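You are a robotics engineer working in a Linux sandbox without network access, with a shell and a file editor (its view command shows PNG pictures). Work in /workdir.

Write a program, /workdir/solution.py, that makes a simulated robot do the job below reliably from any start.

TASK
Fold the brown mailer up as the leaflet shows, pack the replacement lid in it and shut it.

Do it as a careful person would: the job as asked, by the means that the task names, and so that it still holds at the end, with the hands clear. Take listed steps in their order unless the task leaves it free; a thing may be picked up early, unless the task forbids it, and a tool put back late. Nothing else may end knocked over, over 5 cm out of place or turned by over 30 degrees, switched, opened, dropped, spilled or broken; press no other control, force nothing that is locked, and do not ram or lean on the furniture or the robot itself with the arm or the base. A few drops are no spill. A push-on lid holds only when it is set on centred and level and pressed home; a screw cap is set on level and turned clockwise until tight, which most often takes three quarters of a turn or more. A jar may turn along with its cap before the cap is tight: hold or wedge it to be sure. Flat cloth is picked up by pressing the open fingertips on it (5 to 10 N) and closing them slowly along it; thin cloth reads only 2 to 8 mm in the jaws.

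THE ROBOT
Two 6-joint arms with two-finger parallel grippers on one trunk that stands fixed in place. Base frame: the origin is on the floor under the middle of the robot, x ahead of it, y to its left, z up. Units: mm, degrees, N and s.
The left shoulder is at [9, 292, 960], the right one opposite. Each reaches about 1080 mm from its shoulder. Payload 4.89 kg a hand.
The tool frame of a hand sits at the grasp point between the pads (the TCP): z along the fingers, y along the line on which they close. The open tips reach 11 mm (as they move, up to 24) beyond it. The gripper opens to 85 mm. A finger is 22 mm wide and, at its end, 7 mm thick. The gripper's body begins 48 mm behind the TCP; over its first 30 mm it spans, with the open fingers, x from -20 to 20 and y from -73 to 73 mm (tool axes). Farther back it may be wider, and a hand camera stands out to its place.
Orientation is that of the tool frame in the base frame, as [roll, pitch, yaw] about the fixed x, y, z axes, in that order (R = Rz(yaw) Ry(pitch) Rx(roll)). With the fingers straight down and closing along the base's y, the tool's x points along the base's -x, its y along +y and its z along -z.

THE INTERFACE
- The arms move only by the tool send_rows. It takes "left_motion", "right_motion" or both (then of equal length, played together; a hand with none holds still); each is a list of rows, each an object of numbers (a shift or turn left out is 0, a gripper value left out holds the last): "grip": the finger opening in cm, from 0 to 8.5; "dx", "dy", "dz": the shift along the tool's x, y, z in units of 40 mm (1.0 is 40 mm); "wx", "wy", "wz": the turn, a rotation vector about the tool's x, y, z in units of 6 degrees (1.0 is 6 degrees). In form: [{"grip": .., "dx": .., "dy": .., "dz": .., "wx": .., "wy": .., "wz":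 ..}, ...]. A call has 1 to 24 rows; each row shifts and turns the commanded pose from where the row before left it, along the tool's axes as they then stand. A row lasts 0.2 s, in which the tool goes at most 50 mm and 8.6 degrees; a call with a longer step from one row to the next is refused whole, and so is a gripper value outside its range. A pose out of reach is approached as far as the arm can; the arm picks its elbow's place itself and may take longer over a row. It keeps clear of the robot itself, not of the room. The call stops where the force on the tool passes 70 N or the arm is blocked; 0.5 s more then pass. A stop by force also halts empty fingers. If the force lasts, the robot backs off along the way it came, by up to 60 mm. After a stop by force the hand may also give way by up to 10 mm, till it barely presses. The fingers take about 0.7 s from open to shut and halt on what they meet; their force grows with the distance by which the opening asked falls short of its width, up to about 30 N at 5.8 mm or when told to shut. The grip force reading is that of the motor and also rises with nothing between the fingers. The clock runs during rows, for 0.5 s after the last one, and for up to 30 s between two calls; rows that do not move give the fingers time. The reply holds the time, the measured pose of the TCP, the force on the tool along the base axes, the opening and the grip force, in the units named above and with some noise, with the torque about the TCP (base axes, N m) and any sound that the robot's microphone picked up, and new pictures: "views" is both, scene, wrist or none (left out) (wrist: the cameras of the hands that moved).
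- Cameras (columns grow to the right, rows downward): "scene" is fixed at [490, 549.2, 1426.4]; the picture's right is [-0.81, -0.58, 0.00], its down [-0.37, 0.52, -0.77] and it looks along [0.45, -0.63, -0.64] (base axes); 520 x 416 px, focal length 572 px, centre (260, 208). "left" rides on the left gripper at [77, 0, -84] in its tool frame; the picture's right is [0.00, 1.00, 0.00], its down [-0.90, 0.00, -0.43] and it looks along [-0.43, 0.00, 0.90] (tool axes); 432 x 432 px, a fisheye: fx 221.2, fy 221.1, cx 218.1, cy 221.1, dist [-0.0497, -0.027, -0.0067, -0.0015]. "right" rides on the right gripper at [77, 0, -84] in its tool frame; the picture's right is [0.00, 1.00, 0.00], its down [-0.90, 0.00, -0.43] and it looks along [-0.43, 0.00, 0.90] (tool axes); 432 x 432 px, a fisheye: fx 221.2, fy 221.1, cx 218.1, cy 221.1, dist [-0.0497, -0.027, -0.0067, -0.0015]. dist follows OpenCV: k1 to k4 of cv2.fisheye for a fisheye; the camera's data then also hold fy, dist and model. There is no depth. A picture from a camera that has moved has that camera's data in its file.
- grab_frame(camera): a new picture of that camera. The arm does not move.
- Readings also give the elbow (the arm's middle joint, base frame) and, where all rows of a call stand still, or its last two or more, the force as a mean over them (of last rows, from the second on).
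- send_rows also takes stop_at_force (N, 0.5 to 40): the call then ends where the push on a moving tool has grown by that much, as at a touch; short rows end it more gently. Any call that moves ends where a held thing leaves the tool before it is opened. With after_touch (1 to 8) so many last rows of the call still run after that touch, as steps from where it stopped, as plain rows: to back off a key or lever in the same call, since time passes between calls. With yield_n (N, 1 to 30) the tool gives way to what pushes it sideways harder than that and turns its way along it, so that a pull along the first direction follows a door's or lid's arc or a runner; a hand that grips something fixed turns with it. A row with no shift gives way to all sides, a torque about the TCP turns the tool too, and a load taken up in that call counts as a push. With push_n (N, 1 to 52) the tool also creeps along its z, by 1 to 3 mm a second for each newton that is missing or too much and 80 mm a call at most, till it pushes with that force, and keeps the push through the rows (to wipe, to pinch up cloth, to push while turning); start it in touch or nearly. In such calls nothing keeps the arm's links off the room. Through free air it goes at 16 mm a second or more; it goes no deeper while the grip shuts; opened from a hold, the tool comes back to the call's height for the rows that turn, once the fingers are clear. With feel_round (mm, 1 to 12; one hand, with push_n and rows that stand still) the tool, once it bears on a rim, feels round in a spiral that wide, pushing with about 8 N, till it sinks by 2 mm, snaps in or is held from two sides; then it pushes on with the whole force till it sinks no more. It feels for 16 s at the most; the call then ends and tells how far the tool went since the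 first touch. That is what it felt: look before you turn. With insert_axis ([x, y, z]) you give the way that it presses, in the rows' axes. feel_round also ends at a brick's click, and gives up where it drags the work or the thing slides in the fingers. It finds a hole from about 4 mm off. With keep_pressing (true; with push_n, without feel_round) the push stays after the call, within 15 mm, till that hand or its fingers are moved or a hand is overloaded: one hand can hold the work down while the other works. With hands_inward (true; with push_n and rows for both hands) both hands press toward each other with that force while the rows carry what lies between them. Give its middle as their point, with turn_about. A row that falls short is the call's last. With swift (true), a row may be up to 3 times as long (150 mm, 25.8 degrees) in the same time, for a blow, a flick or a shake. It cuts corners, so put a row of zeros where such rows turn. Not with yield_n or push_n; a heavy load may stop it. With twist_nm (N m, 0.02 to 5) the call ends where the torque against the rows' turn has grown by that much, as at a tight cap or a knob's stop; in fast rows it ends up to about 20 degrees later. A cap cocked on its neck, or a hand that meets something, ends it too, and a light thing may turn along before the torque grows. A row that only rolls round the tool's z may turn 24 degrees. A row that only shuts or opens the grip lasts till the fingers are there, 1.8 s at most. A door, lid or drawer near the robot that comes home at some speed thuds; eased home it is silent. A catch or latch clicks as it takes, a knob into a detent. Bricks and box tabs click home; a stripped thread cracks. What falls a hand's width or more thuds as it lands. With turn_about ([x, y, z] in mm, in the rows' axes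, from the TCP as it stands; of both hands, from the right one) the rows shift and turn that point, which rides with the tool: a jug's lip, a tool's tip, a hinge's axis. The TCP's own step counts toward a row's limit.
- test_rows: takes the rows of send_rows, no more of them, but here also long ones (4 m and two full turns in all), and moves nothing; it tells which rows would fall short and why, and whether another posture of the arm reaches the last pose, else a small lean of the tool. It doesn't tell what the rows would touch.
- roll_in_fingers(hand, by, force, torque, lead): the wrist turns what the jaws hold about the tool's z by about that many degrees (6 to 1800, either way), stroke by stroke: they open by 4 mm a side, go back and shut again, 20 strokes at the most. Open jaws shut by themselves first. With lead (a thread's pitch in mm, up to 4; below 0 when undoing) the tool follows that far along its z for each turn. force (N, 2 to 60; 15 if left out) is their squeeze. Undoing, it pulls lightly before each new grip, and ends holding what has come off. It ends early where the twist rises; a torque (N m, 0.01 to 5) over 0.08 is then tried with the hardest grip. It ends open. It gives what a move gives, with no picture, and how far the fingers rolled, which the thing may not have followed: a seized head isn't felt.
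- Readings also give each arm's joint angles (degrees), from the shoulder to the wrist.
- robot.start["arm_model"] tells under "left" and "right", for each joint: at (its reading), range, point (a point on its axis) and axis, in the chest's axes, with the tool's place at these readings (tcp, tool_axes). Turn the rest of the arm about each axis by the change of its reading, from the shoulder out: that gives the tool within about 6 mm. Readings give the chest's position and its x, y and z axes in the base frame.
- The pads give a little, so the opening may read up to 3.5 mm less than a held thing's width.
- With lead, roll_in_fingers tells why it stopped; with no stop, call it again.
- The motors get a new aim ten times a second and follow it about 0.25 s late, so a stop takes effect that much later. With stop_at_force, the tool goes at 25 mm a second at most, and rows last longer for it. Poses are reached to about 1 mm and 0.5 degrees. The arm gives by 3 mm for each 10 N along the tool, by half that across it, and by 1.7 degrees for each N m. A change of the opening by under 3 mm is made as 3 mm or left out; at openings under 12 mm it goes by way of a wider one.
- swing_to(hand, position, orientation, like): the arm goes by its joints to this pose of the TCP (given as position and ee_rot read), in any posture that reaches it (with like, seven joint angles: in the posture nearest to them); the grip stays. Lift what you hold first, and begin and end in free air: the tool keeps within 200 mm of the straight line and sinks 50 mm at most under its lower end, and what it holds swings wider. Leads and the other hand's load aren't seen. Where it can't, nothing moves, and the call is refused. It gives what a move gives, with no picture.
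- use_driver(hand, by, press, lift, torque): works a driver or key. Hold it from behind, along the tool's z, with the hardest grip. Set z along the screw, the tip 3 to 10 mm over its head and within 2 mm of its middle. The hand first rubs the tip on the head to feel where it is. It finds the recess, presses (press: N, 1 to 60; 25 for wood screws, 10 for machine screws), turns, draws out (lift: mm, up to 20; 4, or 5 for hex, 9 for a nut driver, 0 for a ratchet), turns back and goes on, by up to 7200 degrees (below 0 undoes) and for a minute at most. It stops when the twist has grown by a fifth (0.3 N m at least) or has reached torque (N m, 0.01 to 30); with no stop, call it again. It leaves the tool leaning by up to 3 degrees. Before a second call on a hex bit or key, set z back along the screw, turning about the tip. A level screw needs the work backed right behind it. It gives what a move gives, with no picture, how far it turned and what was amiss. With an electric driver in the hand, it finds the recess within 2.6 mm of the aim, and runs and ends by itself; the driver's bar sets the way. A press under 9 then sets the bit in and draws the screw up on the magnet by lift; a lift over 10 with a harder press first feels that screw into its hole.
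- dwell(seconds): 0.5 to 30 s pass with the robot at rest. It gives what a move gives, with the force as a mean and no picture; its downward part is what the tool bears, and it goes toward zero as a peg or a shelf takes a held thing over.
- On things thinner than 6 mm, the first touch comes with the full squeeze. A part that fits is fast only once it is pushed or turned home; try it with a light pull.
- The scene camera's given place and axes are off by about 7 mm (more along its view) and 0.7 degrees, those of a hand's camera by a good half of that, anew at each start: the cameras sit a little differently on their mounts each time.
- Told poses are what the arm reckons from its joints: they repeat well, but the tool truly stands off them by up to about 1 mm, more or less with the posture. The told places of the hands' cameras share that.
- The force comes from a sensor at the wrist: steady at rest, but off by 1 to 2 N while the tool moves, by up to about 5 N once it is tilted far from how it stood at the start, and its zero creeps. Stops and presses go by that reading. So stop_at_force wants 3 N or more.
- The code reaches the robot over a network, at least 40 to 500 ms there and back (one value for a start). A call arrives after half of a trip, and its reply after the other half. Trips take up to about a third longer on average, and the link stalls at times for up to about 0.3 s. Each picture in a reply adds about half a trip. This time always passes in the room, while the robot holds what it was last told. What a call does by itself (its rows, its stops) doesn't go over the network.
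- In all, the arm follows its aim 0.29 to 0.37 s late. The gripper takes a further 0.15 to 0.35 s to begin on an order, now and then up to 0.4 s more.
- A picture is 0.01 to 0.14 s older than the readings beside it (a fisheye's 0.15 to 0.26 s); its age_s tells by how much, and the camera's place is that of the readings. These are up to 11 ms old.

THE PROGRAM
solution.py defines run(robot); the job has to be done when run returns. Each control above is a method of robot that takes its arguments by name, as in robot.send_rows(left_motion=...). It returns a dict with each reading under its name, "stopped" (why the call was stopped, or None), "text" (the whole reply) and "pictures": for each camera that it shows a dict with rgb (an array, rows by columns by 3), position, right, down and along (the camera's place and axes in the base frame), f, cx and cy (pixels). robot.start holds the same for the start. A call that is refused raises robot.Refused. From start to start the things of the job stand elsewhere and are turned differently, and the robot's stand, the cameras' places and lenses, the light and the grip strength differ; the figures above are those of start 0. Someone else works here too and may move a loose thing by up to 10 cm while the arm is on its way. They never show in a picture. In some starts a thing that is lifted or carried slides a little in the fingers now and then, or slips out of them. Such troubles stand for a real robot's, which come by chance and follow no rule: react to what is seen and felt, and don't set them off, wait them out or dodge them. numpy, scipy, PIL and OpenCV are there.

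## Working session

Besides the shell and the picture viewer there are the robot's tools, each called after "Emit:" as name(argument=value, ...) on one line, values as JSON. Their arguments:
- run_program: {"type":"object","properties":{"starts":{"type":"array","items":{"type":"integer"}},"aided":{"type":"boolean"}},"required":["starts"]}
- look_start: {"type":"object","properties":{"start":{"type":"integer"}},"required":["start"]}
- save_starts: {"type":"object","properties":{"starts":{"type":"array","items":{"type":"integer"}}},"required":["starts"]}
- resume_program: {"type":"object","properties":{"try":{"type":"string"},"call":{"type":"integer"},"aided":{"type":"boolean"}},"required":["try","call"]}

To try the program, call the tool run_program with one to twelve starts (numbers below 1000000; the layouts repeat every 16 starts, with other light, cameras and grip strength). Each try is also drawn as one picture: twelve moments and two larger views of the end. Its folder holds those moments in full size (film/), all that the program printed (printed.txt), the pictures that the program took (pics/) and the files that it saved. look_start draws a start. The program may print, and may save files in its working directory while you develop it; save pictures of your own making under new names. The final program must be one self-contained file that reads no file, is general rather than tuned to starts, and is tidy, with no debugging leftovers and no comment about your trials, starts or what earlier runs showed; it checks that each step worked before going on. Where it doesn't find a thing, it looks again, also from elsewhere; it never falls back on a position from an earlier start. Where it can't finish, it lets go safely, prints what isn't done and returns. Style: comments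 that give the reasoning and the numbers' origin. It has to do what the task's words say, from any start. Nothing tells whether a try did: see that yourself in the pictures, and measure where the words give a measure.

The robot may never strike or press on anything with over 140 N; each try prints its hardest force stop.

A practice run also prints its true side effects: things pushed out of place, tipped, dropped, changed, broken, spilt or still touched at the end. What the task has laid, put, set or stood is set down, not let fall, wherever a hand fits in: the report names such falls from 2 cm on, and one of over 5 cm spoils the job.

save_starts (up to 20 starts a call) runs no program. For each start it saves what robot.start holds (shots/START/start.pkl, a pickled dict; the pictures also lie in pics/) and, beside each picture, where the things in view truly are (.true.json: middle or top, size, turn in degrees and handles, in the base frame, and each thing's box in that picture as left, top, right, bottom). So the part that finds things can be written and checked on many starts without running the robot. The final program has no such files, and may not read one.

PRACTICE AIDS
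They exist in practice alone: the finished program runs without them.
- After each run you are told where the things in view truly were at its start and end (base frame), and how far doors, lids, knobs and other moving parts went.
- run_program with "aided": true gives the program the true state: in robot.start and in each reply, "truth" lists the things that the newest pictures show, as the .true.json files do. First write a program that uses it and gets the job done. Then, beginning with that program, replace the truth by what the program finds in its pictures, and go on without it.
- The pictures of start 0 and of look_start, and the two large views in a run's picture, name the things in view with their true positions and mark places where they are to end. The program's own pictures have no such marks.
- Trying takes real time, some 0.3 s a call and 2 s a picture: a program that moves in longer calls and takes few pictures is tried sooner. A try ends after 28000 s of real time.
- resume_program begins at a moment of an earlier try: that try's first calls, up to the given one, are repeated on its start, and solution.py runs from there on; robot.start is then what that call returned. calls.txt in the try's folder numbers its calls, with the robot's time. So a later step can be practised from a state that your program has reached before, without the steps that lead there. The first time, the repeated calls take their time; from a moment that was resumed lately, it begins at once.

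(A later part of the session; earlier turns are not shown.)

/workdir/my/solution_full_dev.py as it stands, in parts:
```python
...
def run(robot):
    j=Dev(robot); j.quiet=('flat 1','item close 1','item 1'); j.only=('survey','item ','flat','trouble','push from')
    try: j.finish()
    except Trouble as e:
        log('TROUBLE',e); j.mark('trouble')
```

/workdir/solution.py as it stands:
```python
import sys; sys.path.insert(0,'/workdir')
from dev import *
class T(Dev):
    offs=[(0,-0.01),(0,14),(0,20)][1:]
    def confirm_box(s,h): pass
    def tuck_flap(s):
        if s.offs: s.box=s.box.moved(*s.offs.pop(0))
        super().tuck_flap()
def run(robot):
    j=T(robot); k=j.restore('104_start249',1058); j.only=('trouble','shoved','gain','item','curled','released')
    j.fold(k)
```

```bash
cd /workdir && sed -n 1,500p src/d_job.py
```

```text
# ---------------------------------------------------------------- the job

BENCH_DEPTH = 35.0  # the base's middle lies this far behind the table's edge, so that 22 mm of the side walls overhang
SHUTTING_DEPTH = 70.0  # for packing and shutting the box is slid this much further in, well onto the table
ITEM_WIDTH = 59.0


class Job:
    def __init__(self, robot):
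        self.robot, self.readings, self.box = robot, dict(robot.start), Frame()
        self.hands = {-1: Hand(self, 'left'), 1: Hand(self, 'right')}
        self.m = -1  # the side of the arm that is nearer to the work
        self.bench = self.item = self.gap_to_clutter = None
        self.table_end = np.inf  # from the bench, on the far arm's side
        self.aims, self.folds, self.views, self.clicks, self.to_do = {}, {}, [], 0, []
        self.mounts = {camera: np.zeros(6) for camera in ('scene', 'left', 'right')}

    def note(self, reply):
        self.clicks += sum(line.count('click') for line in reply.get('text', '').splitlines() if line.startswith('heard'))
        self.readings.update(reply)
        return reply

    def mark(self, what):
        pass

    @property
    def near(self):
        return self.hands[self.m]

    @property
    def far(self):
        return self.hands[-self.m]

    def arm_base(self, s):
        """The place of the arm's first, upright axis."""
        return vec(*self.robot.start['arm_model'][self.hands[s].name]['point'][0][:2], TABLE)

    def reach(self, s, point):
        return np.linalg.norm(np.asarray(point)[..., :2] - self.arm_base(s)[:2], axis=-1)

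    def nearest_arm(self, point):
        return min(self.hands, key=lambda s: self.reach(s, point))

    def toward_arm(self, s, point):
        return unit((self.box.into(self.arm_base(s)) - point) * [1, 1, 0])

    def room(self, s, x):
        """How much nearer hand s may go from that bench x to the table's end, where a wall may stand.

        The gripper is 75 mm to either side; the far arm's forearm runs 180 mm further out than its hand.
        """
        return self.table_end + self.m * x - (80 if s == self.m else 190)

    def rest(self, s):
        """Takes a hand up and out of the other's way."""
        base = self.arm_base(s)
        way = turn(Z, -35 * s) @ unit(self.bench.origin - base) if s == self.m else turn(Z, 10 * s) @ self.bench.axes[:, 1]
        place = self.box.into(base + 510 * way)
        self.hands[s].travel((place + 280 * Z, leaning(0, Y, self.toward_arm(s, place))))

    # ------------------------------------------------------------ looking

    def view(self, camera):
        picture = self.note(self.robot.grab_frame(camera=camera))['pictures'][camera]
        error = self.far.error if camera == self.far.name else 0
        return View(camera, {**picture, 'position': picture['position'] - error}, self.mounts[camera])

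    def look(self, s, eye, target, side):
        """A picture from eye; the tool points along the line of sight, which keeps the fingers off the target."""
        hand, z = self.hands[s], unit(target - eye)
        x = unit(side - z * (side @ z))
        hand.work([(eye - 77 * x + (84 + tip_length(0)) * z, np.column_stack([x, np.cross(z, x), z]), 0)], 40, 8)
        self.note(self.robot.dwell(seconds=1))  # a picture is up to 0.26 s older than its camera's place
        hand.sync()
        return self.view(hand.name)

    def look_down(self, s, point, height=350, turned=0):
        """From straight above a point, or as near to that as the arm gets with ease."""
        toward, far = self.toward_arm(s, point), self.reach(s, self.box.out(point))
        eye, side = vec(*point[:2], height) + toward * (far - np.clip(far, 360, 900 - 0.38 * height)), turn(Z, turned) @ toward
        lacking = max(-self.room(s, self.bench.into(self.box.out(eye - 77 * side))[0]), 0)
        eye += lacking * self.m * self.bench.axes[:, 0] @ self.box.axes
        return self.look(s, eye, eye - Z, side)

    def look_at_box(self, from_behind):
        """Slanting pictures from above the box's left and right; only from behind does a lid that is just ajar show."""
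        views = [self.look(self.m, vec(x * self.m, 0, 372), vec(0, 10, 60), -Y) for x in (-130, 170)]
        if from_behind:
            views.append(self.look(self.m, vec(self.m * 40, 160, 235), vec(self.m * 40, 90, 0), self.m * X))
        return views

    def survey(self):
        """Finds the blank and the table's edge, and shares out the arms' roles."""
        views = [View(*named) for named in self.robot.start['pictures'].items()]
        for rise, turned in ((100, 0), (0, 60), (0, -120), (0, 60)):
            box, score = search_blank(views, (500, 0), 1100)
            edge = table_edge(views, box.out([*MIDDLE, 0])) if score > 0.8 else None
            if edge:
                break
            for hand in self.hands.values():
                hand.travel((hand.tip + rise * Z, turn(Z, turned) @ hand.axes))
            views = [self.view(camera) for camera in self.mounts]
        else:
            raise Trouble('the blank was not found on the table')
        self.box = box
        self.m = 1 if edge.into(self.arm_base(1) - self.arm_base(-1) + edge.origin)[1] > 100 else -1
        self.choose_bench(edge)
        self.rest(-self.m)
        views = [self.look_down(self.m, vec(*MIDDLE, 0), *how) for how in ((400, 0), (300, -80), (260, 80))]
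        fit = Fit(views, search_blank(views[-1:], self.box.origin, 400)[0], calibrate=True)
        self.mark(f'survey {fit.match:.2f} {fit.mount}')
        if fit.match > 0.6:
            self.mounts[self.near.name] = fit.mount
        self.find_flat_blank()
        views = [View(view.name, view.picture, self.mounts[view.name]) for view in views]
        self.gap_to_clutter = clutter_map(views, self.box, self.bench)
        self.table_end = table_end(views, self.bench, -self.m)
        self.mark(f'survey end {self.table_end}')

    def match_arms(self):
        """Each arm reckons its place 1 to 3 mm wrong; the far one learns the difference from its own view of the blank."""
        self.find_box({})
        s, target = -self.m, vec(0, 20, 0)
        toward = self.toward_arm(s, target)
        aside = toward * np.clip(self.reach(s, self.box.origin) - 740, 0, 200)
        fit = Fit([self.look(s, target + aside + height * Z, target, turn(Z, turned) @ toward)
                   for height, turned in ((330, 0), (300, -70), (260, 70))], self.box, calibrate=True)
        self.mark(f'survey far {fit.match:.2f} {fit.box.origin - self.box.origin} {fit.mount}')
        if fit.match > 0.6 and np.linalg.norm(fit.box.origin - self.box.origin) < 7:
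            self.far.error, self.mounts[self.far.name] = fit.box.origin - self.box.origin, fit.mount
            self.far.sync()
        self.rest(s)

    def find_box(self, aims):
        """Measures the box's pose and folds; True if these have come to aims, {fold: (angle, tolerance)}."""
        known = {**self.aims, **aims}
        doubts = {name: tolerance / 2 for name, (_, tolerance) in known.items()}
        # The step may have worked in part, or not at all.
        guesses = [{name: share * angle + (1 - share) * self.aims.get(name, [0])[0] for name, (angle, _) in known.items()}
                   for share in ((1, 0.65, 0.3, 0) if aims else (1,))]
        for enough in (0.75, 0.7, 0.6):
            self.views = self.look_at_box(from_behind=known.get('lid', [0])[0] > 80)
            fits = [Fit(self.views, self.box, folds, doubts) for folds in guesses]
            self.fits = fits  # DEV
            fit = max(fits, key=lambda f: f.match + 0.03 * (f is fits[0]))
            if fit.match > enough:
                self.box, self.folds = fit.box, fit.folds
                self.rest(self.m)
                return all(abs(fit.folds[name] - angle) < tolerance for name, (angle, tolerance) in aims.items())
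            self.mark(f'trouble lost {fit.match:.2f}')
            fits = [Fit(self.views, search_box(self.views, self.box, folds)[0], folds, doubts) for folds in guesses[::3]]
            self.box = max(fits + [fit], key=lambda f: f.match).box
        raise Trouble('the box is not seen as it should be')

    def box_in_place(self, s):
        """A last look from the hand that is about to touch the box, as someone may have moved it meanwhile."""
        gain = search_box([self.view(self.hands[s].name)], self.box, self.folds)[1]
        self.mark(f'gain {gain:.2f}')
        return gain < 0.2

    def confirm_box(self, s):
        if not self.box_in_place(s):
            raise Trouble('the box has been moved')

    def item_in_place(self, s):
        """The same for the replacement lid; from so near, its height blurs its place by up to 16 mm."""
        item, score = search_item(self.view(self.hands[s].name), self.item.origin, 160, 2)
        return score < 1.3 or np.linalg.norm(item.origin - self.item.origin) < 25

    def choose_bench(self, edge):
        """The working place: at the table's edge, well between the arms, some 530 mm from the nearer one's axis."""
        (x, y, _), far = edge.into(self.arm_base(self.m)), edge.into(self.arm_base(-self.m))
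        aside = np.clip(np.sqrt(max(530 ** 2 - (BENCH_DEPTH - y) ** 2, 0)), 175, abs(far[0] - x) - 175)
        self.bench = edge.moved(x - self.m * aside, BENCH_DEPTH)

    def find_flat_blank(self):
        """Measures the blank and, in the same picture, the table's edge."""
        for height, turned in ((350, 0), (350, 0), (420, 60), (420, -60)):
            view = self.look_down(self.m, vec(*MIDDLE, 0), height, turned)
            fit = Fit([view], search_blank([view], self.box.origin, 400)[0])
            self.mark(f'flat {fit.match:.2f}')
            if fit.match > 0.7:
                self.box = fit.box
                edge = table_edge([view], self.box.out([*MIDDLE, 0]))
                if edge and abs(wrap(edge.yaw - self.bench.yaw)) < 3:
                    self.choose_bench(edge)
                return
            box, score = search_blank([view, self.view('scene')], (500, 0), 1100)
            if score > 0.8:
                self.box = box
        raise Trouble('the blank was lost from sight')

    def find_item(self):
        """Finds the replacement lid anywhere along the table; gives the arm that has then measured it from close by."""
        def possible(points):
            x, y, _ = np.moveaxis(self.bench.into(points), -1, 0)
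            on_table = (y > -BENCH_DEPTH - 10) & (-self.m * x < self.table_end + 30)
            return on_table & np.all([np.linalg.norm(points - decoy, axis=-1) > 50 for decoy in decoys], 0)

        views = [self.view(camera) for camera in self.mounts]
        for x, turned in ((-200, 0), (250, 0), (-550, 60), (0, 60), (None, None)):
            decoys = []
            while len(decoys) < 3:
                self.item, score = max((search_item(view, self.box.origin, 900, 4, possible) for view in views),
                                       key=lambda found: found[1])
                self.mark(f'item {score:.2f}')
                if score < 1.1:
                    break
                s = self.nearest_arm(self.item.origin)
                if self.measure_item(s):
                    return s
                self.rest(s)
                decoys.append(self.item.origin)
            if x is not None:
                point = self.box.into(self.bench.out([self.m * max(x, -self.table_end), 120, 0]))
                s = self.nearest_arm(self.box.out(point))
                self.rest(-s)
                views = [self.look_down(s, point, 420, turned)]
                self.rest(s)
                views.append(self.view('scene'))
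        raise Trouble('the replacement lid was not found')

    def measure_item(self, s):
        """True if two close pictures agree on the lid's place; the fingers stay on the bench's side of it."""
        point, found = self.box.into(self.item.origin), []
        self.rest(-s)
        for turned in (80 * np.sign(self.bench.into(self.item.origin)[0]), 0):
            item, score = search_item(self.look_down(s, point, 340, turned), self.item.origin, 200, 2)
            self.mark(f'item close {score:.2f}')
            if score < 1.3:
                return False
            found.append(item)
        self.item = item.moved(*item.into(found[0].origin)[:2] / 2)
        return np.linalg.norm(found[0].origin - item.origin) < 20

    # ------------------------------------------------------------ bringing the blank to the table's edge

    def box_on_bench(self):
        return vec(*self.bench.into(self.box.origin)[:2], wrap(self.box.yaw - self.bench.yaw))

    def place_blank(self):
        """Pushes the blank by its edges until it lies at the bench frame."""
        bases = {s: self.bench.into(self.arm_base(s))[:2] for s in self.hands}
        item, slack, useless = self.bench.into(self.item.origin)[:2], 1.0, np.zeros(len(PUSHES), bool)
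        for _ in range(22):
            pose = self.box_on_bench()
            self.mark(f'push from {pose}')
            if abs(pose[0]) < 14 and abs(pose[1]) + 2.4 * abs(pose[2]) < 5.5:
                return
            # The blank keeps its distance from other things, or at least comes no nearer to them.
            item_room = min(65.0, gap_to_blank(pose, item) - 3)
            clutter_room = min(25.0, self.gap_to_clutter(carried(pose, RIM)).min())

            def fingers(start):
                return carried(start, PUSH_POINTS), carried(chained(start, PUSH_STEPS[:, 1]), PUSH_POINTS)

            def reaches(s, start):
                ends = np.array(fingers(start))
                far = np.linalg.norm(ends - bases[s], axis=-1)
                return ((far > 340) & (far < 900) & (self.room(s, ends[..., 0]) > 0)).all(0)

            def allowed(start):
                poses, (first, last) = chained(start, PUSH_STEPS), fingers(start)
                fine = self.gap_to_clutter(carried(poses[..., None, :], RIM)).min(-1) >= clutter_room
                fine &= carried(poses, MIDDLE)[..., 1] > 60 - BENCH_DEPTH  # well short of tipping off the table
                fine &= gap_to_blank(poses, item) > item_room
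                # A fingertip that works below the table top must not meet the table's edge.
                on_or_off = (first[:, 1] > 15 - BENCH_DEPTH) | (np.maximum(first, last)[:, 1] < -30 - BENCH_DEPTH)
                free = (np.linalg.norm(first - item, axis=-1) > 80) & (self.gap_to_clutter(first) > 50)
                return fine.all(-1) & on_or_off & free & ~useless & (reaches(1, start) | reaches(-1, start))

            i = plan_push(pose, allowed)
            if i is None:
                break
            (edge, skew, length), before = PUSHES[i], self.box
            if reaches(self.m, pose)[i]:
                self.push_blank(self.m, edge, skew, length + slack)
            else:
                self.rest(self.m)
                self.push_blank(-self.m, edge, skew, length + slack)
                self.rest(-self.m)
            self.box = self.box.moved(*PUSH_STEPS[i, 1])
            self.find_flat_blank()
            gone = (before.into(self.box.out([*edge[:2], 0]))[:2] - edge[:2]) @ heading(edge[2])
            if length < 10:  # what a short push fell short by is added to the next
                slack = np.clip(slack + 0.6 * (length - gone), 0, 5)
            else:  # an edge at which a push came to nothing is left alone until another has moved the blank
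                useless = (useless | (PUSH_POINTS == edge[:2]).all(1)) & (gone < 0.3 * length)
        raise Trouble('the blank could not be slid to the edge of the table')

    def push_blank(self, s, edge, skew, length):
        hand, point, inward = self.hands[s], vec(*edge[:2], 0.4), vec(*heading(edge[2]), 0)
        if self.bench.into(self.box.out(point))[1] < -BENCH_DEPTH:
            point[2] = -7  # overhanging card droops
        # One of the shut fingers' four flat sides faces the edge: the one that leaves the camera toward the arm.
        k = max(range(4), key=lambda k: turn(Z, 90 * k) @ inward @ self.toward_arm(s, point))
        R = leaning(0, Y, turn(Z, 90 * k) @ inward)
        tip = point - inward * (6.5 if k % 2 else 11)
        start = tip - 9 * inward
        hand.travel((start + 110 * Z, R, 0), (start + 48 * Z, R))
        if hand.feel(-48 * Z, 3) and hand.true_tip[2] > start[2] + 1.4:
            hand.shift(110 * Z, 30)  # it has come down on the blank, which is not where it was
            return
        way = [(tip, R)]
        for n in steps(0, length, 12)[1:]:
            step = slide(edge, skew, n)
            way.append((np.append(carried(step, tip), tip[2]), turn(Z, step[2]) @ R))
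        hand.work(way, 8, 3)
        end, R = way[-1]
        clear = end - 5 * turn(Z, step[2]) @ inward
        hand.work([(clear, R), (clear + 110 * Z, R)], 30)

    # ------------------------------------------------------------ the replacement lid

    def clearance(self, s, tip, R):
        """How far the open hand and its wrist stay from the table's end and the box, on their way down to that pose."""
        across = turn(Z, -10 * s) @ np.cross(self.toward_arm(s, tip), Z)
        bend = tip - 255 * R[:, 2] - 100 * unit(np.cross(R[:, 2], across))  # the wrist's links are 100 and 127 mm long
        balls = np.vstack([tip + BALLS[:, :3] @ R.T, bend - np.outer([0, 64, 127], s * across)])
        gaps = [self.table_end + self.m * self.bench.into(self.box.out(balls))[:, 0]]
        if 'back' in self.aims:  # the tray, and the upright lid with its wings
            gaps += [np.linalg.norm(balls - np.clip(balls, low, high), axis=1)
                     for low, high in (((-96, -60, 0), (96, 60, 61)), ((-84, 5, 0), (84, 80, 200)))]
        return np.min(np.subtract(gaps, [*BALLS[:, 3], 45, 45, 45]))

    def take_item(self, s, lean, ways, room):
        """Takes the lid by its round wall; gives the middle of its outline in the tool's axes, or None.

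        The hand leans toward the first of ways that the lever does not block and that leaves so much room, or the most.
        """
        hand, middle = self.hands[s], self.box.into(self.item.origin)
        lever = turn(Z, self.item.yaw - self.box.yaw) @ -X
        way = max((w for w in ways if abs(w @ lever) > 0.6),  # it blocks 74 degrees of them
                  key=lambda w: min(self.clearance(s, middle, leaning(lean, w, w)), room))
        R = leaning(lean, way, way)
        self.mark(f'item way {np.degrees(np.arctan2(way[0], -way[1])):.0f} room {self.clearance(s, middle, R):.0f}')
        tip = middle + (3 + 11 * np.sin(np.radians(lean))) * Z - way * 8 * np.tan(np.radians(lean))
        hand.travel((vec(*tip[:2], 220), R, 85), (tip + 45 * Z, R))
        if self.item_in_place(s) and (not hand.feel(-45 * Z, 4) or hand.true_tip[2] < tip[2] + 3):
            hand.work([(tip, R, ITEM_WIDTH - 7)] * 6)
            self.mark(f'item gripped {hand.read("gripper_width")}')
            if self.holds_item(s):
                return R.T @ (middle + 5 * lever - tip)
        self.release_item(s)
        return None

    def holds_item(self, s):
        return abs(self.hands[s].read('gripper_width') - ITEM_WIDTH + 1) < 3.5

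    def release_item(self, s, opening=85, away=140 * Z):
        """Opens, and draws the hand back until it is higher than the box's upright lid."""
        hand = self.hands[s]
        hand.work([(hand.tip, hand.axes, opening)] * 4)
        hand.sync()
        hand.shift(-90 * hand.axes[:, 2], 25)
        hand.shift(away, 25)

    def carry_item(self, s, way, *release):
        """Carries the lid along way, which ends just above its place, and sets it down, unless it slips out."""
        hand = self.hands[s]
        hand.follow(way, 15, 5, carrying=True)
        if self.holds_item(s):
            hand.feel(-(hand.tip[2] + 2) * Z, 3)
        self.mark(f'item carried {self.holds_item(s)}')
        self.release_item(s, *release)

    def park_item(self):
        """Sets the lid aside if it lies where the blank has to go; True if it had to."""
        for tries in range(5):
            s = self.find_item()
            hand, item = self.hands[s], self.bench.into(self.item.origin)[:2]
            if depth_in_blank(item) < 0 and gap_to_blank(np.zeros(3), item) > 100:
                self.rest(s)
                return tries > 0
            ahead = self.toward_arm(s, self.box.into(self.item.origin))
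            held = self.take_item(s, 0, [turn(Z, self.m * a) @ ahead for a in (0, -15, 15, -30, 30, 45, -45, -60)], 8 + 8 * tries)
            if held is not None:
                x = self.box_on_bench()[0]
                side = -np.sign(x) if abs(x) > 50 else np.sign(item[0])  # away from where the blank comes
                tip = self.box.into(self.bench.out([side * 218, 283, 0])) - hand.axes @ held
                self.carry_item(s, [(p + 14 * Z, hand.axes) for p in (hand.tip, tip)])
            self.rest(s)
            self.find_flat_blank()
        raise Trouble('the replacement lid could not be set aside')

    # ------------------------------------------------------------ folding

    def hold_base(self, s, x, y, R, force=32):
        """Sets the shut fingers on the base panel and keeps it pressed to the table."""
        hand = self.hands[s]
        tip = vec(x, y, CARD - (finger_points(0) @ R.T)[:, 2].min())
        hand.travel((tip + 8 * Z - 110 * R[:, 2], R, 0))
        self.confirm_box(s)
        hand.travel((tip + 8 * Z, R))
        if not hand.feel(-16 * Z, 4):
            raise Trouble('the base panel was not felt')
        hand.press(force)

    def let_go_base(self, s):
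        hand = self.hands[s]
        hand.shift(-22 * hand.pressing_way(), 5)
        hand.sync()
        hand.shift(-110 * hand.axes[:, 2], 30)
        self.rest(s)

    def sweep(self, s, name, way, back_to):
        """Folds a panel along the poses of way, holds it while the crease sets and eases it back."""
        if self.hands[s].follow(way, stop_at_force=9):  # a crease alone resists with 3 N at most
            raise Trouble(f'the {name} jammed')
        self.note(self.robot.dwell(seconds=9))
        self.mark(f'{name} held')
        self.hands[s].work(way[:back_to:-1], 15)

    def overfold(self, s, name, R, x, y, first, last):
        """Folds the front or back wall far past upright, so that it springs back to upright.

        From 135 degrees on the ears bear on the side walls and have to be bent back.  That takes some 20 N,
        under which the arm gives, so the last part goes by the measured pose.
        """
        hand, angles = self.hands[s], steps(first, last, 6)
        way = [(pushing(name, {name: a}, R, x, y), R) for a in angles]
        hand.work(way)
        down = placed(name, {name: last})[0] @ Z
        for _ in range(6):
            missing = min((way[-1][0] - hand.true_tip) @ down, 0.4 * (30 + hand.force @ down))
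            hand.work([(hand.tip + 0.7 * missing * down, R)] * 8, 3)
        self.mark(f'{name} held {hand.true_tip} {way[-1][0]}')
        return [pose for pose, a in zip(way, angles) if a > 72][::-1]

    def pinch_flap(self, x):
        """Gets the flap, which lies flat on the table, upright between the fingers; False if it slipped away."""
        hand, R = self.near, leaning(7, Y, self.m * X)  # at 7 degrees the inner finger clears the card
        crease, outward = vec(x, FLAP_Y, 0), R[:, 1] * np.sign(R[1, 1])

        def arc(start, angle, rise):
            """The flap's edge sticks to the pad, so the hand has to go round the crease with it."""
            arm = vec(0, FLAP_END - FLAP_Y, 0) if rise else start + hand.opening / 2 * outward - crease
            arm = turn(X, rise) @ arm
            hand.work([(start + turn(X, a) @ arm - arm, R) for a in steps(0, angle, 5)], 2)

        # First the very tip, riding on the table, lifts the edge and leaves the flap ajar.
        start = vec(x, FLAP_END + 7, 8) - 15 * outward
        hand.travel((start + 100 * Z, R, 30), (start, R))
        if not hand.feel(-14 * Z, 4):
            raise Trouble('the table was not felt')
        hand.shift(-0.3 * Z)
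        if hand.bear(-Y, 9, 22):
            self.mark('edge')
            arc(hand.tip, 55, 0)
            self.note(self.robot.dwell(seconds=3))
            self.mark('flap lifted')
        # Then the middle of the pad takes it further, and shutting the fingers sets it upright.
        start = vec(x, FLAP_END + 8, 4) - 28 * outward
        hand.travel((vec(x, FLAP_END - 18, 52), R), (start + 55 * Z, R, 56), (start, R))
        if hand.bear(-Y, 3.5, 24):
            self.mark('edge 2')
            arc(hand.tip, 38, 20)
            self.mark('flap up')
            tip = crease + R[:, 2] / R[2, 2] * (hand.tip[2] - 3)
            hand.work([(tip, R, 30)] * 3 + [(tip, R, 0)] * 5)
            self.mark('flap gripped')
            if hand.read('gripper_width') > 1.5:
                return True
        hand.work([(hand.tip + 60 * Z, R, 30)], 10)
        return False

    def pull_up_back(self):
        """Swings the pinched flap over the back crease with a light pull, which keeps the lid in line."""
        hand, hinge = self.near, vec(self.near.tip[0], BACK_Y, CARD / 2)
        held = (hand.tip[2] - CARD / 2) / -hand.axes[2, 2]
        radius, rest = hand.tip[1] + held * hand.axes[1, 2] - BACK_Y, hand.force * [0, 0, 1]

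        def pose(angle):
            R = leaning(7 - angle / 8, Y, self.m * X)
            return hinge + radius * turn(X, angle) @ Y - held * R[:, 2], R

        for angle in range(0, 120, 15):
            pull = (rest - hand.force) @ turn(X, angle) @ Y
            radius += np.clip(0.5 * (3.5 - pull), -4, 1.2)
            hand.work([pose(angle + a) for a in (5, 10, 15)], 10)
        self.note(self.robot.dwell(seconds=7))
        self.mark(f'chain {pull:.1f} {radius:.1f}')
        hand.work([pose(a) for a in steps(115, 80, 10)], 15)
        hand.grip(40)
        hand.sync()
        hand.shift(45 * Z, 20)

    def raise_back(self):
        m, hand = self.m, self.near
        way = unit(self.toward_arm(-m, 0 * Z) - Y)
        self.hold_base(-m, -m * 15, -5, leaning(55, way, way))
        if self.folds.get('back', 0) < 45:
            if not any(self.pinch_flap(x) for x in (0, 25, -25, 0)):
                raise Trouble('the flap could not be lifted off the table')
            self.pull_up_back()
        self.mark('chain free')
        R = leaning(32, Y, m * X)
        hand.travel((vec(m * 60, 150, 265), leaning(0, Y, m * X), 0), (vec(m * 60, 235, 200), leaning(5, Y, m * X)),
```

```bash
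cd /workdir && sed -n 500,990p src/d_job.py
```

```text
        hand.travel((vec(m * 60, 150, 265), leaning(0, Y, m * X), 0), (vec(m * 60, 235, 200), leaning(5, Y, m * X)),
                    (vec(m * 20, 215, 60), leaning(18, Y, m * X)), (vec(m * 20, 120, 35), R))
        back = self.overfold(m, 'back', R, m * 20, BACK_Y + 45, 60, 153)
        hand.work(back + [(vec(m * 20, 100, 50), R)], 15)
        self.mark('back done')
        hand.travel((vec(m * 60, 140, 60), R), (vec(m * 220, 130, 200), leaning(10, Y, m * X)))
        self.rest(m)
        self.let_go_base(-m)

    def raise_front(self):
        m, hand = self.m, self.far
        self.hold_base(m, m * 45, 24, leaning(30, vec(m, -0.6, 0), -Y))
        R, x, y = leaning(45, -Y, -Y), -m * 40, FRONT_Y - 45
        first = pushing('front', {}, R, x, y)
        hand.travel((first + vec(0, -45, 60), R, 0), (first + vec(0, -45, -3), R), (first + vec(0, 0, -3), R))
        back = self.overfold(-m, 'front', R, x, y, 0, 149)
        hand.work(back + [(back[-1][0] - 60 * R[:, 2], R)], 15)
        self.mark('front done')
        self.rest(-m)
        self.let_go_base(m)

    def worker(self, side):
        """The hand that can lean out over that side: its own, unless that arm is at full stretch already."""
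        return side if self.bench.into(self.arm_base(side))[1] > -700 else -side

    def steady_base(self, s, x):
        """Hand s holds the base down, from over the front wall."""
        self.hold_base(s, x, 27, leaning(42, -Y, -Y))

    def square_wall(self, s, name, R, x, y):
        """Folding the ears leaves their wall leaning out; pushes it back until the ears stand on the base."""
        hand = self.hands[s]
        start, end = (pushing(name, {name: angle}, R, x, y) for angle in (62, 104))
        hand.travel((start, R))
        if not hand.feel(end - start, 3.5):
            raise Trouble(f'the {name} wall was not felt')
        self.mark(f'{name} squared {hand.true_tip} {pushing(name, {name: 92}, R, x, y)}')
        hand.work([(start, R)], 6)

    def fold_ears(self, side, last):
        s = self.worker(side)
        hand, mirror = self.hands[s], vec(side, 1, 1)

        def axes(lean, toward, camera=-100):
            return leaning(lean, mirror * [*heading(toward), 0], mirror * [*heading(camera), 0])

        def pose(x, y, z, *tilt):
            return vec(x, y, z) * mirror, axes(*tilt)

        def on_ear(wall, angle, *tilt):
            """The push starts low and far out: higher up it would tilt the wall in, and dig the ear into the side panel."""
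            name, R = (f'{wall} ear', side), axes(*tilt)
            x, y = np.interp(angle, [45, 90], [131, 127]), np.interp(angle, [45, 90], [71, 78])
            folds = {wall: np.interp(angle, [90, 150], [89, 81]), name: angle}  # past 90 degrees it leans the wall out
            return pushing(name, folds, R, side * x, y if wall == 'back' else -y), R

        waiting = pose(160, -20, 270, 20, 0, -80)
        hand.travel((*waiting, 0))
        self.steady_base(-s, -side * (38 if side == self.m else 70))  # the far side's ears come first
        tilt = 15 if s == side == self.m else 28, 10, -63  # the near arm is folded up tightly on its own side
        hand.travel(pose(150, -60, 130, *tilt), pose(152, -95, 70, *tilt), pose(140, -106, 30, *tilt),
                    pose(118, -106, 20, *tilt))
        self.sweep(s, 'front ear', [on_ear('front', a, *tilt) for a in steps(-32, 154, 8)], 13)
        self.mark('front ear done')
        if last:
            hand.travel(pose(118, -45, 85, *tilt), pose(85, -90, 80, *tilt))
            self.square_wall(s, 'front', axes(*tilt), side * 74, FRONT_Y - 44)
            hand.travel(pose(85, -90, 85, *tilt))
        # The hand's lean swings round with the back ear, and its narrow side faces the wing above it.
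        camera = (0, -62) if s == side else (-170, -102)
        hand.travel(pose(140, -30, 100, 25, 0, -90), pose(168, 30, 90, 28, 0, camera[0]),
                    pose(160, 75, 50, 32, 10, camera[0]), pose(146, 104, 28, 36, 25, camera[0]),
                    pose(120, 104, 22, 42, 32, camera[0]))
        marks = -20, 10, 45, 85, 150
        self.sweep(s, 'back ear', [on_ear('back', a, np.interp(a, [60, 150], [42, 32]),
                                          np.interp(a, marks, [30, 18, -4, -25, -32]), np.interp(a, [50, 130], camera))
                                   for a in steps(-32, 154, 8)], 13)
        hand.work([pose(135, 15, 60, 30, -5, camera[1]), pose(150, -10, 120, 22, 0, -90)], 15)
        self.mark('back ear done')
        if last:
            around = [pose(215, 20, 130, 10, 0, -60), pose(215, 170, 110, 12, 60, -10), pose(150, 195, 50, 22, 85, 0),
                      pose(45, 165, 32, 28, 90, 0), pose(40, 112, 30, 42, 90, 0)]
            hand.travel(*around)
            self.square_wall(s, 'back', around[-1][1], side * 40, BACK_Y + 35)
            hand.travel(*around[::-1])
        hand.travel(waiting)
        self.let_go_base(-s)
        self.rest(s)

    def raise_side(self, side):
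        """Lifts an outer side wall by its front edge, where that overhangs the table."""
        way = vec(-0.3 * side, -1, 0) if side == self.m else -Y  # keeps the near wrist off its own shoulder
        hand, name, R = self.hands[side], ('outer', side), leaning(36, way, -Y)
        first = pushing(name, {}, R, side * 135, -57)
        waiting = first + vec(0, -10, 130), leaning(25, way, -Y)
        hand.travel((*waiting, 0))
        self.steady_base(-side, -side * 36)
        hand.travel((first + vec(0, -22, 30), R), (first + vec(0, -18, -3), R), (first - 3 * Z, R))
        self.sweep(side, 'side wall', [(pushing(name, {name: a}, R, side * 135, -57), R) for a in steps(0, 90, 6)], 5)
        hand.shift(-25 * Y, 15)
        self.mark('outer done')
        hand.travel(waiting)
        self.let_go_base(-side)
        self.rest(side)

    def grip_wall(self, s, side):
        """Hand s takes a finished side wall from above; the shutting jaws also draw the box square."""
        hand, R = self.hands[s], leaning(30, -Y, -Y)
        tip = vec(side * 90, 8, 36)
        hand.travel((tip - 130 * R[:, 2], R, 40))
        self.confirm_box(s)
        hand.travel((tip, R))
        hand.work([(tip, R, 0)] * 2)
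        if not 6 < hand.read('gripper_width') < 13:
            raise Trouble('the side wall is not between the fingers')

    def let_go_wall(self, s):
        hand = self.hands[s]
        hand.work([(hand.tip, hand.axes, 40)])
        hand.sync()
        hand.shift(-130 * hand.axes[:, 2], 30)
        self.rest(s)

    def roll_side(self, side, second):
        """Rolls the inner wall over the ears and latches its tabs in the base."""
        s = self.worker(side)
        hand, mirror = self.hands[s], vec(side, 1, 1)

        def pad(at, x, z, lean, width):
            """The inner (at = -1) or outer (at = 1) pad's tip at x, z."""
            across = vec(np.cos(np.radians(lean)), 0, -np.sin(np.radians(lean)))
            return (vec(x, 0, z) - at * width / 2 * across) * mirror, leaning(lean, side * X, -Y), width

        def roll_over():
            """The inner finger gets under the slanting, straight wall, stands it up and lays its upper half level."""
            hand.travel(pad(-1, 222, 150, 10, 46), pad(-1, 222, 45, 10, 46))
            hand.work([pad(-1, *p, 46) for p in ((180, 48, 12), (160, 75, 16), (140, 92, 22), (122, 100, 26), (101, 101, 30))])
            hand.work([pad(-1, x, z, 30, 46) for x, z in ((85, 101), (70, 95), (60, 82), (56, 66))], 5)

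        def catch_again():
            """A wall that has sprung back is a hook: the outer pad stands it up under the inner finger."""
            hand.travel(pad(1, 185, 130, 20, 70), pad(1, 165, 25, 40, 70))
            hand.work([pad(1, 112, 25, 40, 70), pad(1, 101, 33, 38, 66), pad(1, 95.5, 40, 32, 52)], 5)

        waiting = pad(-1, 150, 270, 12, 46)
        hand.travel(waiting)
        if second:
            self.grip_wall(-s, -side)
        else:
            self.steady_base(-s, -side * 38)
        for entry in (roll_over, catch_again, catch_again):
            self.clicks = 0
            entry()
            self.mark('inner level')
            for z, lean, width in ((32, 25, 46), (24, 20, 42), (16, 13, 37), (12, 6, 32)):
                hand.work([pad(1, 95.5, z + 3, lean, width)] * 2 + [pad(1, 95.5, z, lean, width)], 3, 2)
            self.mark('inner down')
            # The tabs now meet the base.  Pinched right behind them they slide on, and prise the top strip up.
            for z in np.arange(12, 19, 0.7):
                width = float(hand.read('gripper_width'))
                if width < 12:
                    break
                tip, R, _ = pad(1, 96.5, z, 0, width - 2)
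                hand.work([(tip, R, max(width - 6, 0))] * 4, 3, 2)
            self.mark('tabs over')
            hand.work([pad(-1, 87, 20, -2, 24), pad(-1, 87, 29, -2, 24)], 2)
            if self.clicks < 2:  # the inner pad alone wipes down the wall, and so draws the tabs into their slots
                hand.bear(side * X, 12, 16)
                hand.shift(-19 * Z, 2)
            self.mark('tabs in')
            hand.work([pad(-1, 80, 12, 0, 24), pad(-1, 78, 80, 0, 24)], 12)
            R = leaning(-6, side * X, -Y)
            for y in (0, -28, 28):
                hand.travel((vec(side * 86, y, 82), R, 0), (vec(side * 86, y, 70), R))
                hand.feel(-14 * Z, 3)
                hand.bear(-Z, 18, 14)
                self.mark(f'pressed {self.clicks}')
                hand.shift(25 * Z)
                if self.clicks != 1:
                    break
            hand.travel(waiting)
            if self.clicks >= 2:
                break
        else:
            raise Trouble('the tabs of a side wall did not click home')
        if second:
            self.let_go_wall(-s)
        else:
            self.let_go_base(-s)
        self.rest(s)

    def fold_wing(self, side):
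        """One finger sweeps the wing round, the other comes behind the lid, and the jaws squeeze the two together."""
        s = self.worker(side)
        hand, (Q, t) = self.hands[s], placed('lid', {'back': 89, 'lid': -6})

        def pose(angle, behind=None, out=0):
            """The front pad's leading corner is 40 mm out on the wing, 52 mm above the lid's crease."""
            lean = np.radians(np.interp(angle, [20, 110], [25, 47]))  # the palm has to pass the lid's edge
            along = -vec(side * np.sin(lean), np.cos(lean), 0)  # in the flat blank's axes
            inward = vec(-side * np.cos(lean), np.sin(lean), 0)
            R = Q @ np.column_stack([inward, np.cross(along, inward), along])
            x, z = turn(Z, angle)[:2, :2] @ [40, -CARD / 2] + [WING_X + out, CARD / 2]
            width = 54 if behind is None else z + behind
            return Q @ (vec(side * x, LID_Y + 52, z - width / 2) - 11 * inward) + t, R, width

        waiting = vec(side * 200, 80, 250), leaning(15, side * X, -side * X), 54
        hand.travel(waiting)
        self.steady_base(-s, -side * 12)
        start = pose(-45)
        hand.travel((start[0] + vec(side * 40, 0, 70), *start[1:]), start)
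        hand.work([pose(a) for a in steps(-45, 45, 10)], 6)
        self.mark('wing half')
        hand.work([pose(a) for a in steps(45, 92, 10)], 6)
        self.mark('wing square')
        squeeze = [pose(*p) for p in ((100, 6), (112, 2), (125, 1), (138, 0), (150, 0), (161, 0))]
        hand.work(squeeze, 4)
        self.note(self.robot.dwell(seconds=9))
        self.mark('wing held')
        hand.work([pose(125, 3), pose(100, 8), pose(75), pose(60, out=30)], 8)
        self.mark('wing done')
        hand.travel(waiting)
        self.let_go_base(-s)
        self.rest(s)

    def fold_flap(self):
        """Pinches the flap from above and folds it; the lid leans back meanwhile, as the hand cannot turn that far."""
        m, hand = self.m, self.near

        def pose(lid, flap, width, above=24):
            Q, t = placed('flap', {'back': 89, 'lid': lid, 'flap': flap})
            R = Q @ np.column_stack([m * X, np.cross(-Y, m * X), -Y])
            return Q @ vec(m * 40, FLAP_Y + above, CARD / 2) + t, R, width

        waiting = pose(-6, 3, 60, 95)
        hand.travel(waiting)
        self.grip_wall(-m, -m)
        hand.travel(pose(-6, self.folds['flap'], 60, 95), pose(-6, self.folds['flap'], 60))
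        hand.work([pose(-6, 3, 0)] * 2)
        if not 1 < hand.read('gripper_width') < 5:
            raise Trouble('the flap is not between the fingers')
        self.mark('flap pinched')
        hand.work([pose(-6 - 60 * k, 3 + 113 * k, 0) for k in steps(0, 1, 0.08)], 6)
        self.note(self.robot.dwell(seconds=9))
        self.mark('flap held')
        hand.work([pose(-66 + 74 * k, 116 - 70 * k, 0) for k in steps(0, 1, 0.08)], 6)
        self.note(self.robot.dwell(seconds=8))  # just past upright, the lid forgets that it was bent back
        self.mark('flap eased')
        hand.work([pose(-2, 54, 0), pose(-2, 54, 40), pose(-2, 54, 40, 80)], 10)
        self.mark('flap done')
        hand.travel(waiting)
        inward = SHUTTING_DEPTH - self.box_on_bench()[1]
        self.far.work([(self.far.tip + inward * Y, self.far.axes)] * 2, 4)
        self.box = self.box.moved(0, inward)
        self.let_go_wall(-m)
        self.rest(m)

    def packed(self):
        return min(item_in_box(view, self.box) for view in self.views) > 0.5

    def pack_item(self):
        R = leaning(17, -Y, -Y)  # leaning, the hand passes under the flap
        for tries in range(6):
            if self.packed():
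                return
            s = self.find_item()
            hand, side = self.hands[s], np.sign(self.box.into(self.item.origin)[0])
            if s != self.m:  # leaning inward keeps the far arm's forearm off the wall
                angles = -60, -75, -45, -90, -30, -105, -15, 0
            elif side != s:  # leaning outward lifts the wrist of an arm that reaches across the box over the flap
                angles = 30, 15, 45, 0, 60, -15, 75, -30, 90, -45, -60
            else:
                angles = 0, 15, -15, 30, -30, -45, -60, -75, -90
            held = self.take_item(s, 17, [turn(Z, -self.m * a) @ -Y for a in angles], 8 + 8 * tries)
            if held is not None:
                # It is carried low, and over the table all the way; it comes in from the side, in front of the wing.
                (x, y, z), place = hand.tip, vec(0, -1, CARD) - R @ held
                rise, passing = (14, R) if side == s else (23, leaning(0, Y, -Y))
                beside = vec(side * np.clip(abs(x), 200, 280), y, z + rise)
                way = [(vec(x, y, z + rise), hand.axes), (beside, hand.axes), (beside, passing),
                       (vec(side * 190, -10, z + rise), passing), (place + vec(side * 180, -15, 76), R)]
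                if hand.follow(way, 15, 5, carrying=True):
                    self.carry_item(s, [])
                elif self.box_in_place(s):
                    way = [(place + by, R) for by in ((side * 145, -43, 76), (0, -43, 76), (0, -12, 74), (0, -5, 45), (0, 0, 14))]
                    self.carry_item(s, way, ITEM_WIDTH + 14, vec(0, -60, 130))
                else:
                    self.carry_item(s, way[::-1])
            self.rest(s)
            self.find_box({})
            self.reseat_box()
            self.mark(f'item in box {[item_in_box(view, self.box) for view in self.views]}')
        if not self.packed():
            raise Trouble('the replacement lid could not be put in the box')

    def lid_pose(self, ajar, flap, on_flap=0.0):
        """The point of the outer face that far along the flap from its crease, with the lid ajar by that angle."""
        return on_panel('flap', {'back': 90, 'lid': 90 - ajar, 'flap': flap}, 0, FLAP_Y + on_flap, 0)

    def lower_lid(self):
        """Brings the lid down with the flap outside, so that it stays half shut.

        The fingertips bear on the flap next to its crease, so steeply that the box neither slides nor tips.
        """
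        hand, R = self.near, leaning(0, Y, -Y)

        def pose(ajar):
            """The tips' front edge is on the flap; when that has come level, they cover the ridge."""
            edge, ridge = self.lid_pose(ajar, 62, 12.5), self.lid_pose(ajar, 0)
            return vec(0, min(edge[1] + 10, ridge[1] + (-2 if ajar < 62 else 9)), max(edge[2], ridge[2] + 1)), R

        first = pose(104)[0]
        hand.travel((first + 100 * Z, R, 0))
        self.confirm_box(self.m)
        hand.travel((first + 15 * Z, R))
        hand.work([pose(a) for a in steps(104, 60, 5)], 5)
        self.mark('lid 60')
        hand.work([pose(a) for a in steps(60, 5, 5)], 5)
        self.note(self.robot.dwell(seconds=9))
        self.mark('lid 14')
        hand.work([pose(a) for a in steps(5, 55, 8)], 6)
        hand.shift(60 * Z, 20)
        self.mark('lid lowered')

    def tuck_flap(self):
        """One hand backs the box; the edge of the other's front pad curls the flap in over the front wall."""
        m, back, front = self.m, self.near, self.far
        R = leaning(18, vec(m * 0.82, 0.57, 0), m * X)  # leaning aside keeps its elbow off the other wrist
        points = finger_points(0) @ R.T
        stop = vec(0, BACK_Y - 1, 46) - min(points[points[:, 2] < 14], key=lambda p: p[1])
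        around = [(stop + vec(m * 30, 30, 160), R), (stop + 20 * Y + 20 * Z, R), (stop + 8 * Y, R), (stop, R)]
        back.travel(around[0])
        self.confirm_box(m)
        back.travel(*around[1:])
        self.mark('backed')
        R = leaning(25, -Y, -Y)

        def pose(ajar, flap):
            """The backstop has pushed the box 2 mm forward, and its back wall in by a degree."""
            folds = {'back': 91, 'lid': 89 - ajar, 'flap': flap}
            return on_panel('flap', folds, 0, FLAP_Y + 32, 0) - 2 * Y + 11 * R[:, 0], R

        def on_lid(ajar):
            return on_panel('lid', {'back': 90, 'lid': 90 - ajar}, 0, FLAP_Y - 8, 0) - 10 * R[:, 0], R

        aside = vec(-m * 150, -110, 190), R, 36
        front.travel(aside)
        ajar, flap = 89 - self.folds['lid'], self.folds['flap']
        if flap < 85:  # else it is inside already
            # The pads stick where they first touch, so they come in square to the flap as it stands.
            first = pose(ajar, flap - 25)
            front.travel((first[0] + vec(-m * 90, -20, 10), R), first)
            front.work([pose(*p) for p in ((ajar, flap), (35, max(flap, 63)), (33, 76), (32, 86), (32, 97), (31, 110))], 2.5)
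            # Its edge passes the wall's top at 28 degrees ajar.  Only friction draws it down from there, which holds
            # best while the flap is still being bent; then it is let out against the wall.
            front.work([pose(*p) for p in ((27, 117), (23, 114), (19, 106))], 2.5)
            self.mark('curled')
            front.shift(-30 * Y, 4)
        # This way round, the fingers also clear a flap that has sprung out again.
        front.work([(vec(0, -92, 148), R), (vec(0, -25, 141), R), on_lid(40)], 20)
        self.mark('tucked')
        front.work([on_lid(a) for a in steps(40, 5, 5)], 5)
        self.mark('nearly shut')
        front.feel(-18 * Z, 4)
        self.mark(f'touch {front.true_tip - on_lid(0)[0]}')
        front.bear(-Z, 6, 10)
        self.note(self.robot.dwell(seconds=9))
        self.mark(f'pressed {front.true_tip - on_lid(0)[0]}')
        front.shift(15 * Z, 3)
        self.mark('released')
        front.work([(front.tip + vec(0, -10, 80), R), aside], 30)
        self.rest(-m)
        back.travel(*around[::-1])
        self.rest(m)

    # ------------------------------------------------------------ the whole

    def plan(self):
        """The leaflet's steps: (what, method, arguments, {fold: (angle that it should leave, tolerance)})."""
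        m = self.m

        def sides(part, angle, tolerance, which=(-1, 1)):
            return {(part, s): (angle, tolerance) for s in which}

        def ears(s, wall):
            return {**sides('front ear', 89, 25, [s]), **sides('back ear', 89, 25, [s]), 'front': wall, 'back': wall}

        def rolled(s):
            return {('outer', s): (90, 5), ('top', s): (95, 8), ('inner', s): (85, 8), 'front': (89.5, 4), 'back': (89.5, 4)}

        return [
            ('raising the back wall', self.raise_back, [],
             {'back': (88, 12), 'lid': (-9, 16), 'flap': (3, 20), **sides('back ear', -22, 25)}),
            ('raising the front wall', self.raise_front, [], {'front': (88, 12), **sides('front ear', -22, 25)}),
            ('folding the first ears in', self.fold_ears, [-m, False], ears(-m, (81, 16))),
            ('folding the other ears in', self.fold_ears, [m, True], ears(m, (89, 8))),
            *[('raising a side wall', self.raise_side, [s], sides('outer', 46, 14, [s])) for s in (m, -m)],
            *[('rolling a side wall in', self.roll_side, [s, s == m], rolled(s)) for s in (-m, m)],
            *[('folding a wing', self.fold_wing, [s], sides('wing', 95, 16, [s])) for s in (-m, m)],
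            ('folding the tuck flap', self.fold_flap, [], {'lid': (-5, 16), 'flap': (54, 16)}),
            ('packing the replacement lid', self.pack_item, [], {}),
            ('lowering the lid', self.lower_lid, [], {'lid': (50, 14), 'flap': (66, 20)}),
            ('tucking the flap in', self.tuck_flap, [], {'lid': (91, 6), 'flap': (88, 20)}),
        ]

    def back_off(self):
        """Lets go of the card and draws both hands back along their fingers."""
        for hand in self.hands.values():
            width = float(hand.read('gripper_width'))
            if width > hand.opening + 1:
                hand.grip(min(width + 20, 85))
        for s, hand in self.hands.items():
            hand.sync()
            if hand.tip[2] < 200:
                clear = hand.tip - 140 * hand.axes[:, 2]
                hand.follow([(clear, hand.axes), (vec(*clear[:2], max(clear[2], 230)), hand.axes)], 10)
            if self.bench:
                self.rest(s)

    def prepare(self):
        """Brings the blank to the bench, and the replacement lid out of its way."""
        self.park_item()
        self.place_blank()
        if self.park_item():
            self.place_blank()

    def reseat_box(self):
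        """Puts a box that has strayed back on the bench: the flat blank by pushes, later on by its front wall."""
        depth = SHUTTING_DEPTH * (self.aims.get('flap', [0])[0] > 30)
        for _ in range(3):
            x, y, yaw = self.box_on_bench() - [0, depth, 0]
            if abs(x) < 35 and abs(y) + 2.4 * abs(yaw) < (40 if ('outer', -self.m) in self.aims else 18):
                return
            self.mark(f'trouble strayed {x:.0f} {y:.0f} {yaw:.0f}')
            if max(self.folds.get('back', 0), self.folds.get('flap', 0)) < 10:
                self.prepare()
            elif 'front' in self.aims and self.folds['lid'] < 20:
                hand, R = self.near, leaning(0, Y, self.m * X)
                tip = on_panel('front', self.folds, self.m * 40, FRONT_Y - 24)
                hand.travel((tip + 150 * Z, R, 30), (tip + 50 * Z, R))
                if not hand.feel(-50 * Z, 4):
                    hand.work([(tip, R, 0)] * 2)
                    self.box = self.bench.moved(0, depth)
                    hand.work([(tip, R)] * 2, 5, 2)
                hand.work([(hand.tip, R, 30), (hand.tip + 150 * Z, R)], 20)
            else:
                return
            self.find_box({})

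    def carry_out(self, what, step, how, aims):
        """Does a step, and does it again unless the pictures then show its folds at their aims."""
        for _ in range(4):
            try:
                self.reseat_box()
                step(*how)
                done = self.find_box(aims)
            except Trouble as trouble:
                print(f'While {what}: {trouble}.')
                self.mark(f'trouble {trouble}')
                self.back_off()
                # Ears and the packing do not show in the box's outline, so they are done again in any case.
                done = self.find_box(aims) and step not in (self.fold_ears, self.pack_item)
            self.done(what, aims, done)  # DEV
            if done:
                return self.aims.update(aims)
            print(f'{what.capitalize()} has not worked yet.')
        raise Trouble('it failed four times')

    def finish(self):
        self.to_do = ['bringing the blank to the edge of the table'] + [what for what, *_ in self.plan()]
        self.survey()
        self.prepare()
        self.match_arms()
        for step in self.plan():
            del self.to_do[0]
            self.carry_out(*step)


def run(robot):
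    job = Job(robot)
    try:
        job.finish()
    except Exception as trouble:  # whatever it was, the hands have to let go
        print(f'Stopped: {trouble}.  Not done: {"; ".join(job.to_do)}.')
        try:
            job.back_off()
        except (Trouble, robot.Refused) as trouble:
            print(f'The hands may not be clear: {trouble}.')
```

```bash
cd /workdir && rm -rf my/src_110 && cp -r src my/src_110 && cp my/solution_full_dev.py solution.py && sed -i "s/j.only=('survey','item ','flat','trouble','push from')/j.only=('survey','item ','flat','trouble','push from','gain')/" solution.py && cat solution.py
```

```text
import sys; sys.path.insert(0,'/workdir')
from dev import *
def run(robot):
    j=Dev(robot); j.quiet=('flat 1','item close 1','item 1'); j.only=('survey','item ','flat','trouble','push from','gain')
    try: j.finish()
    except Trouble as e:
        log('TROUBLE',e); j.mark('trouble')
```

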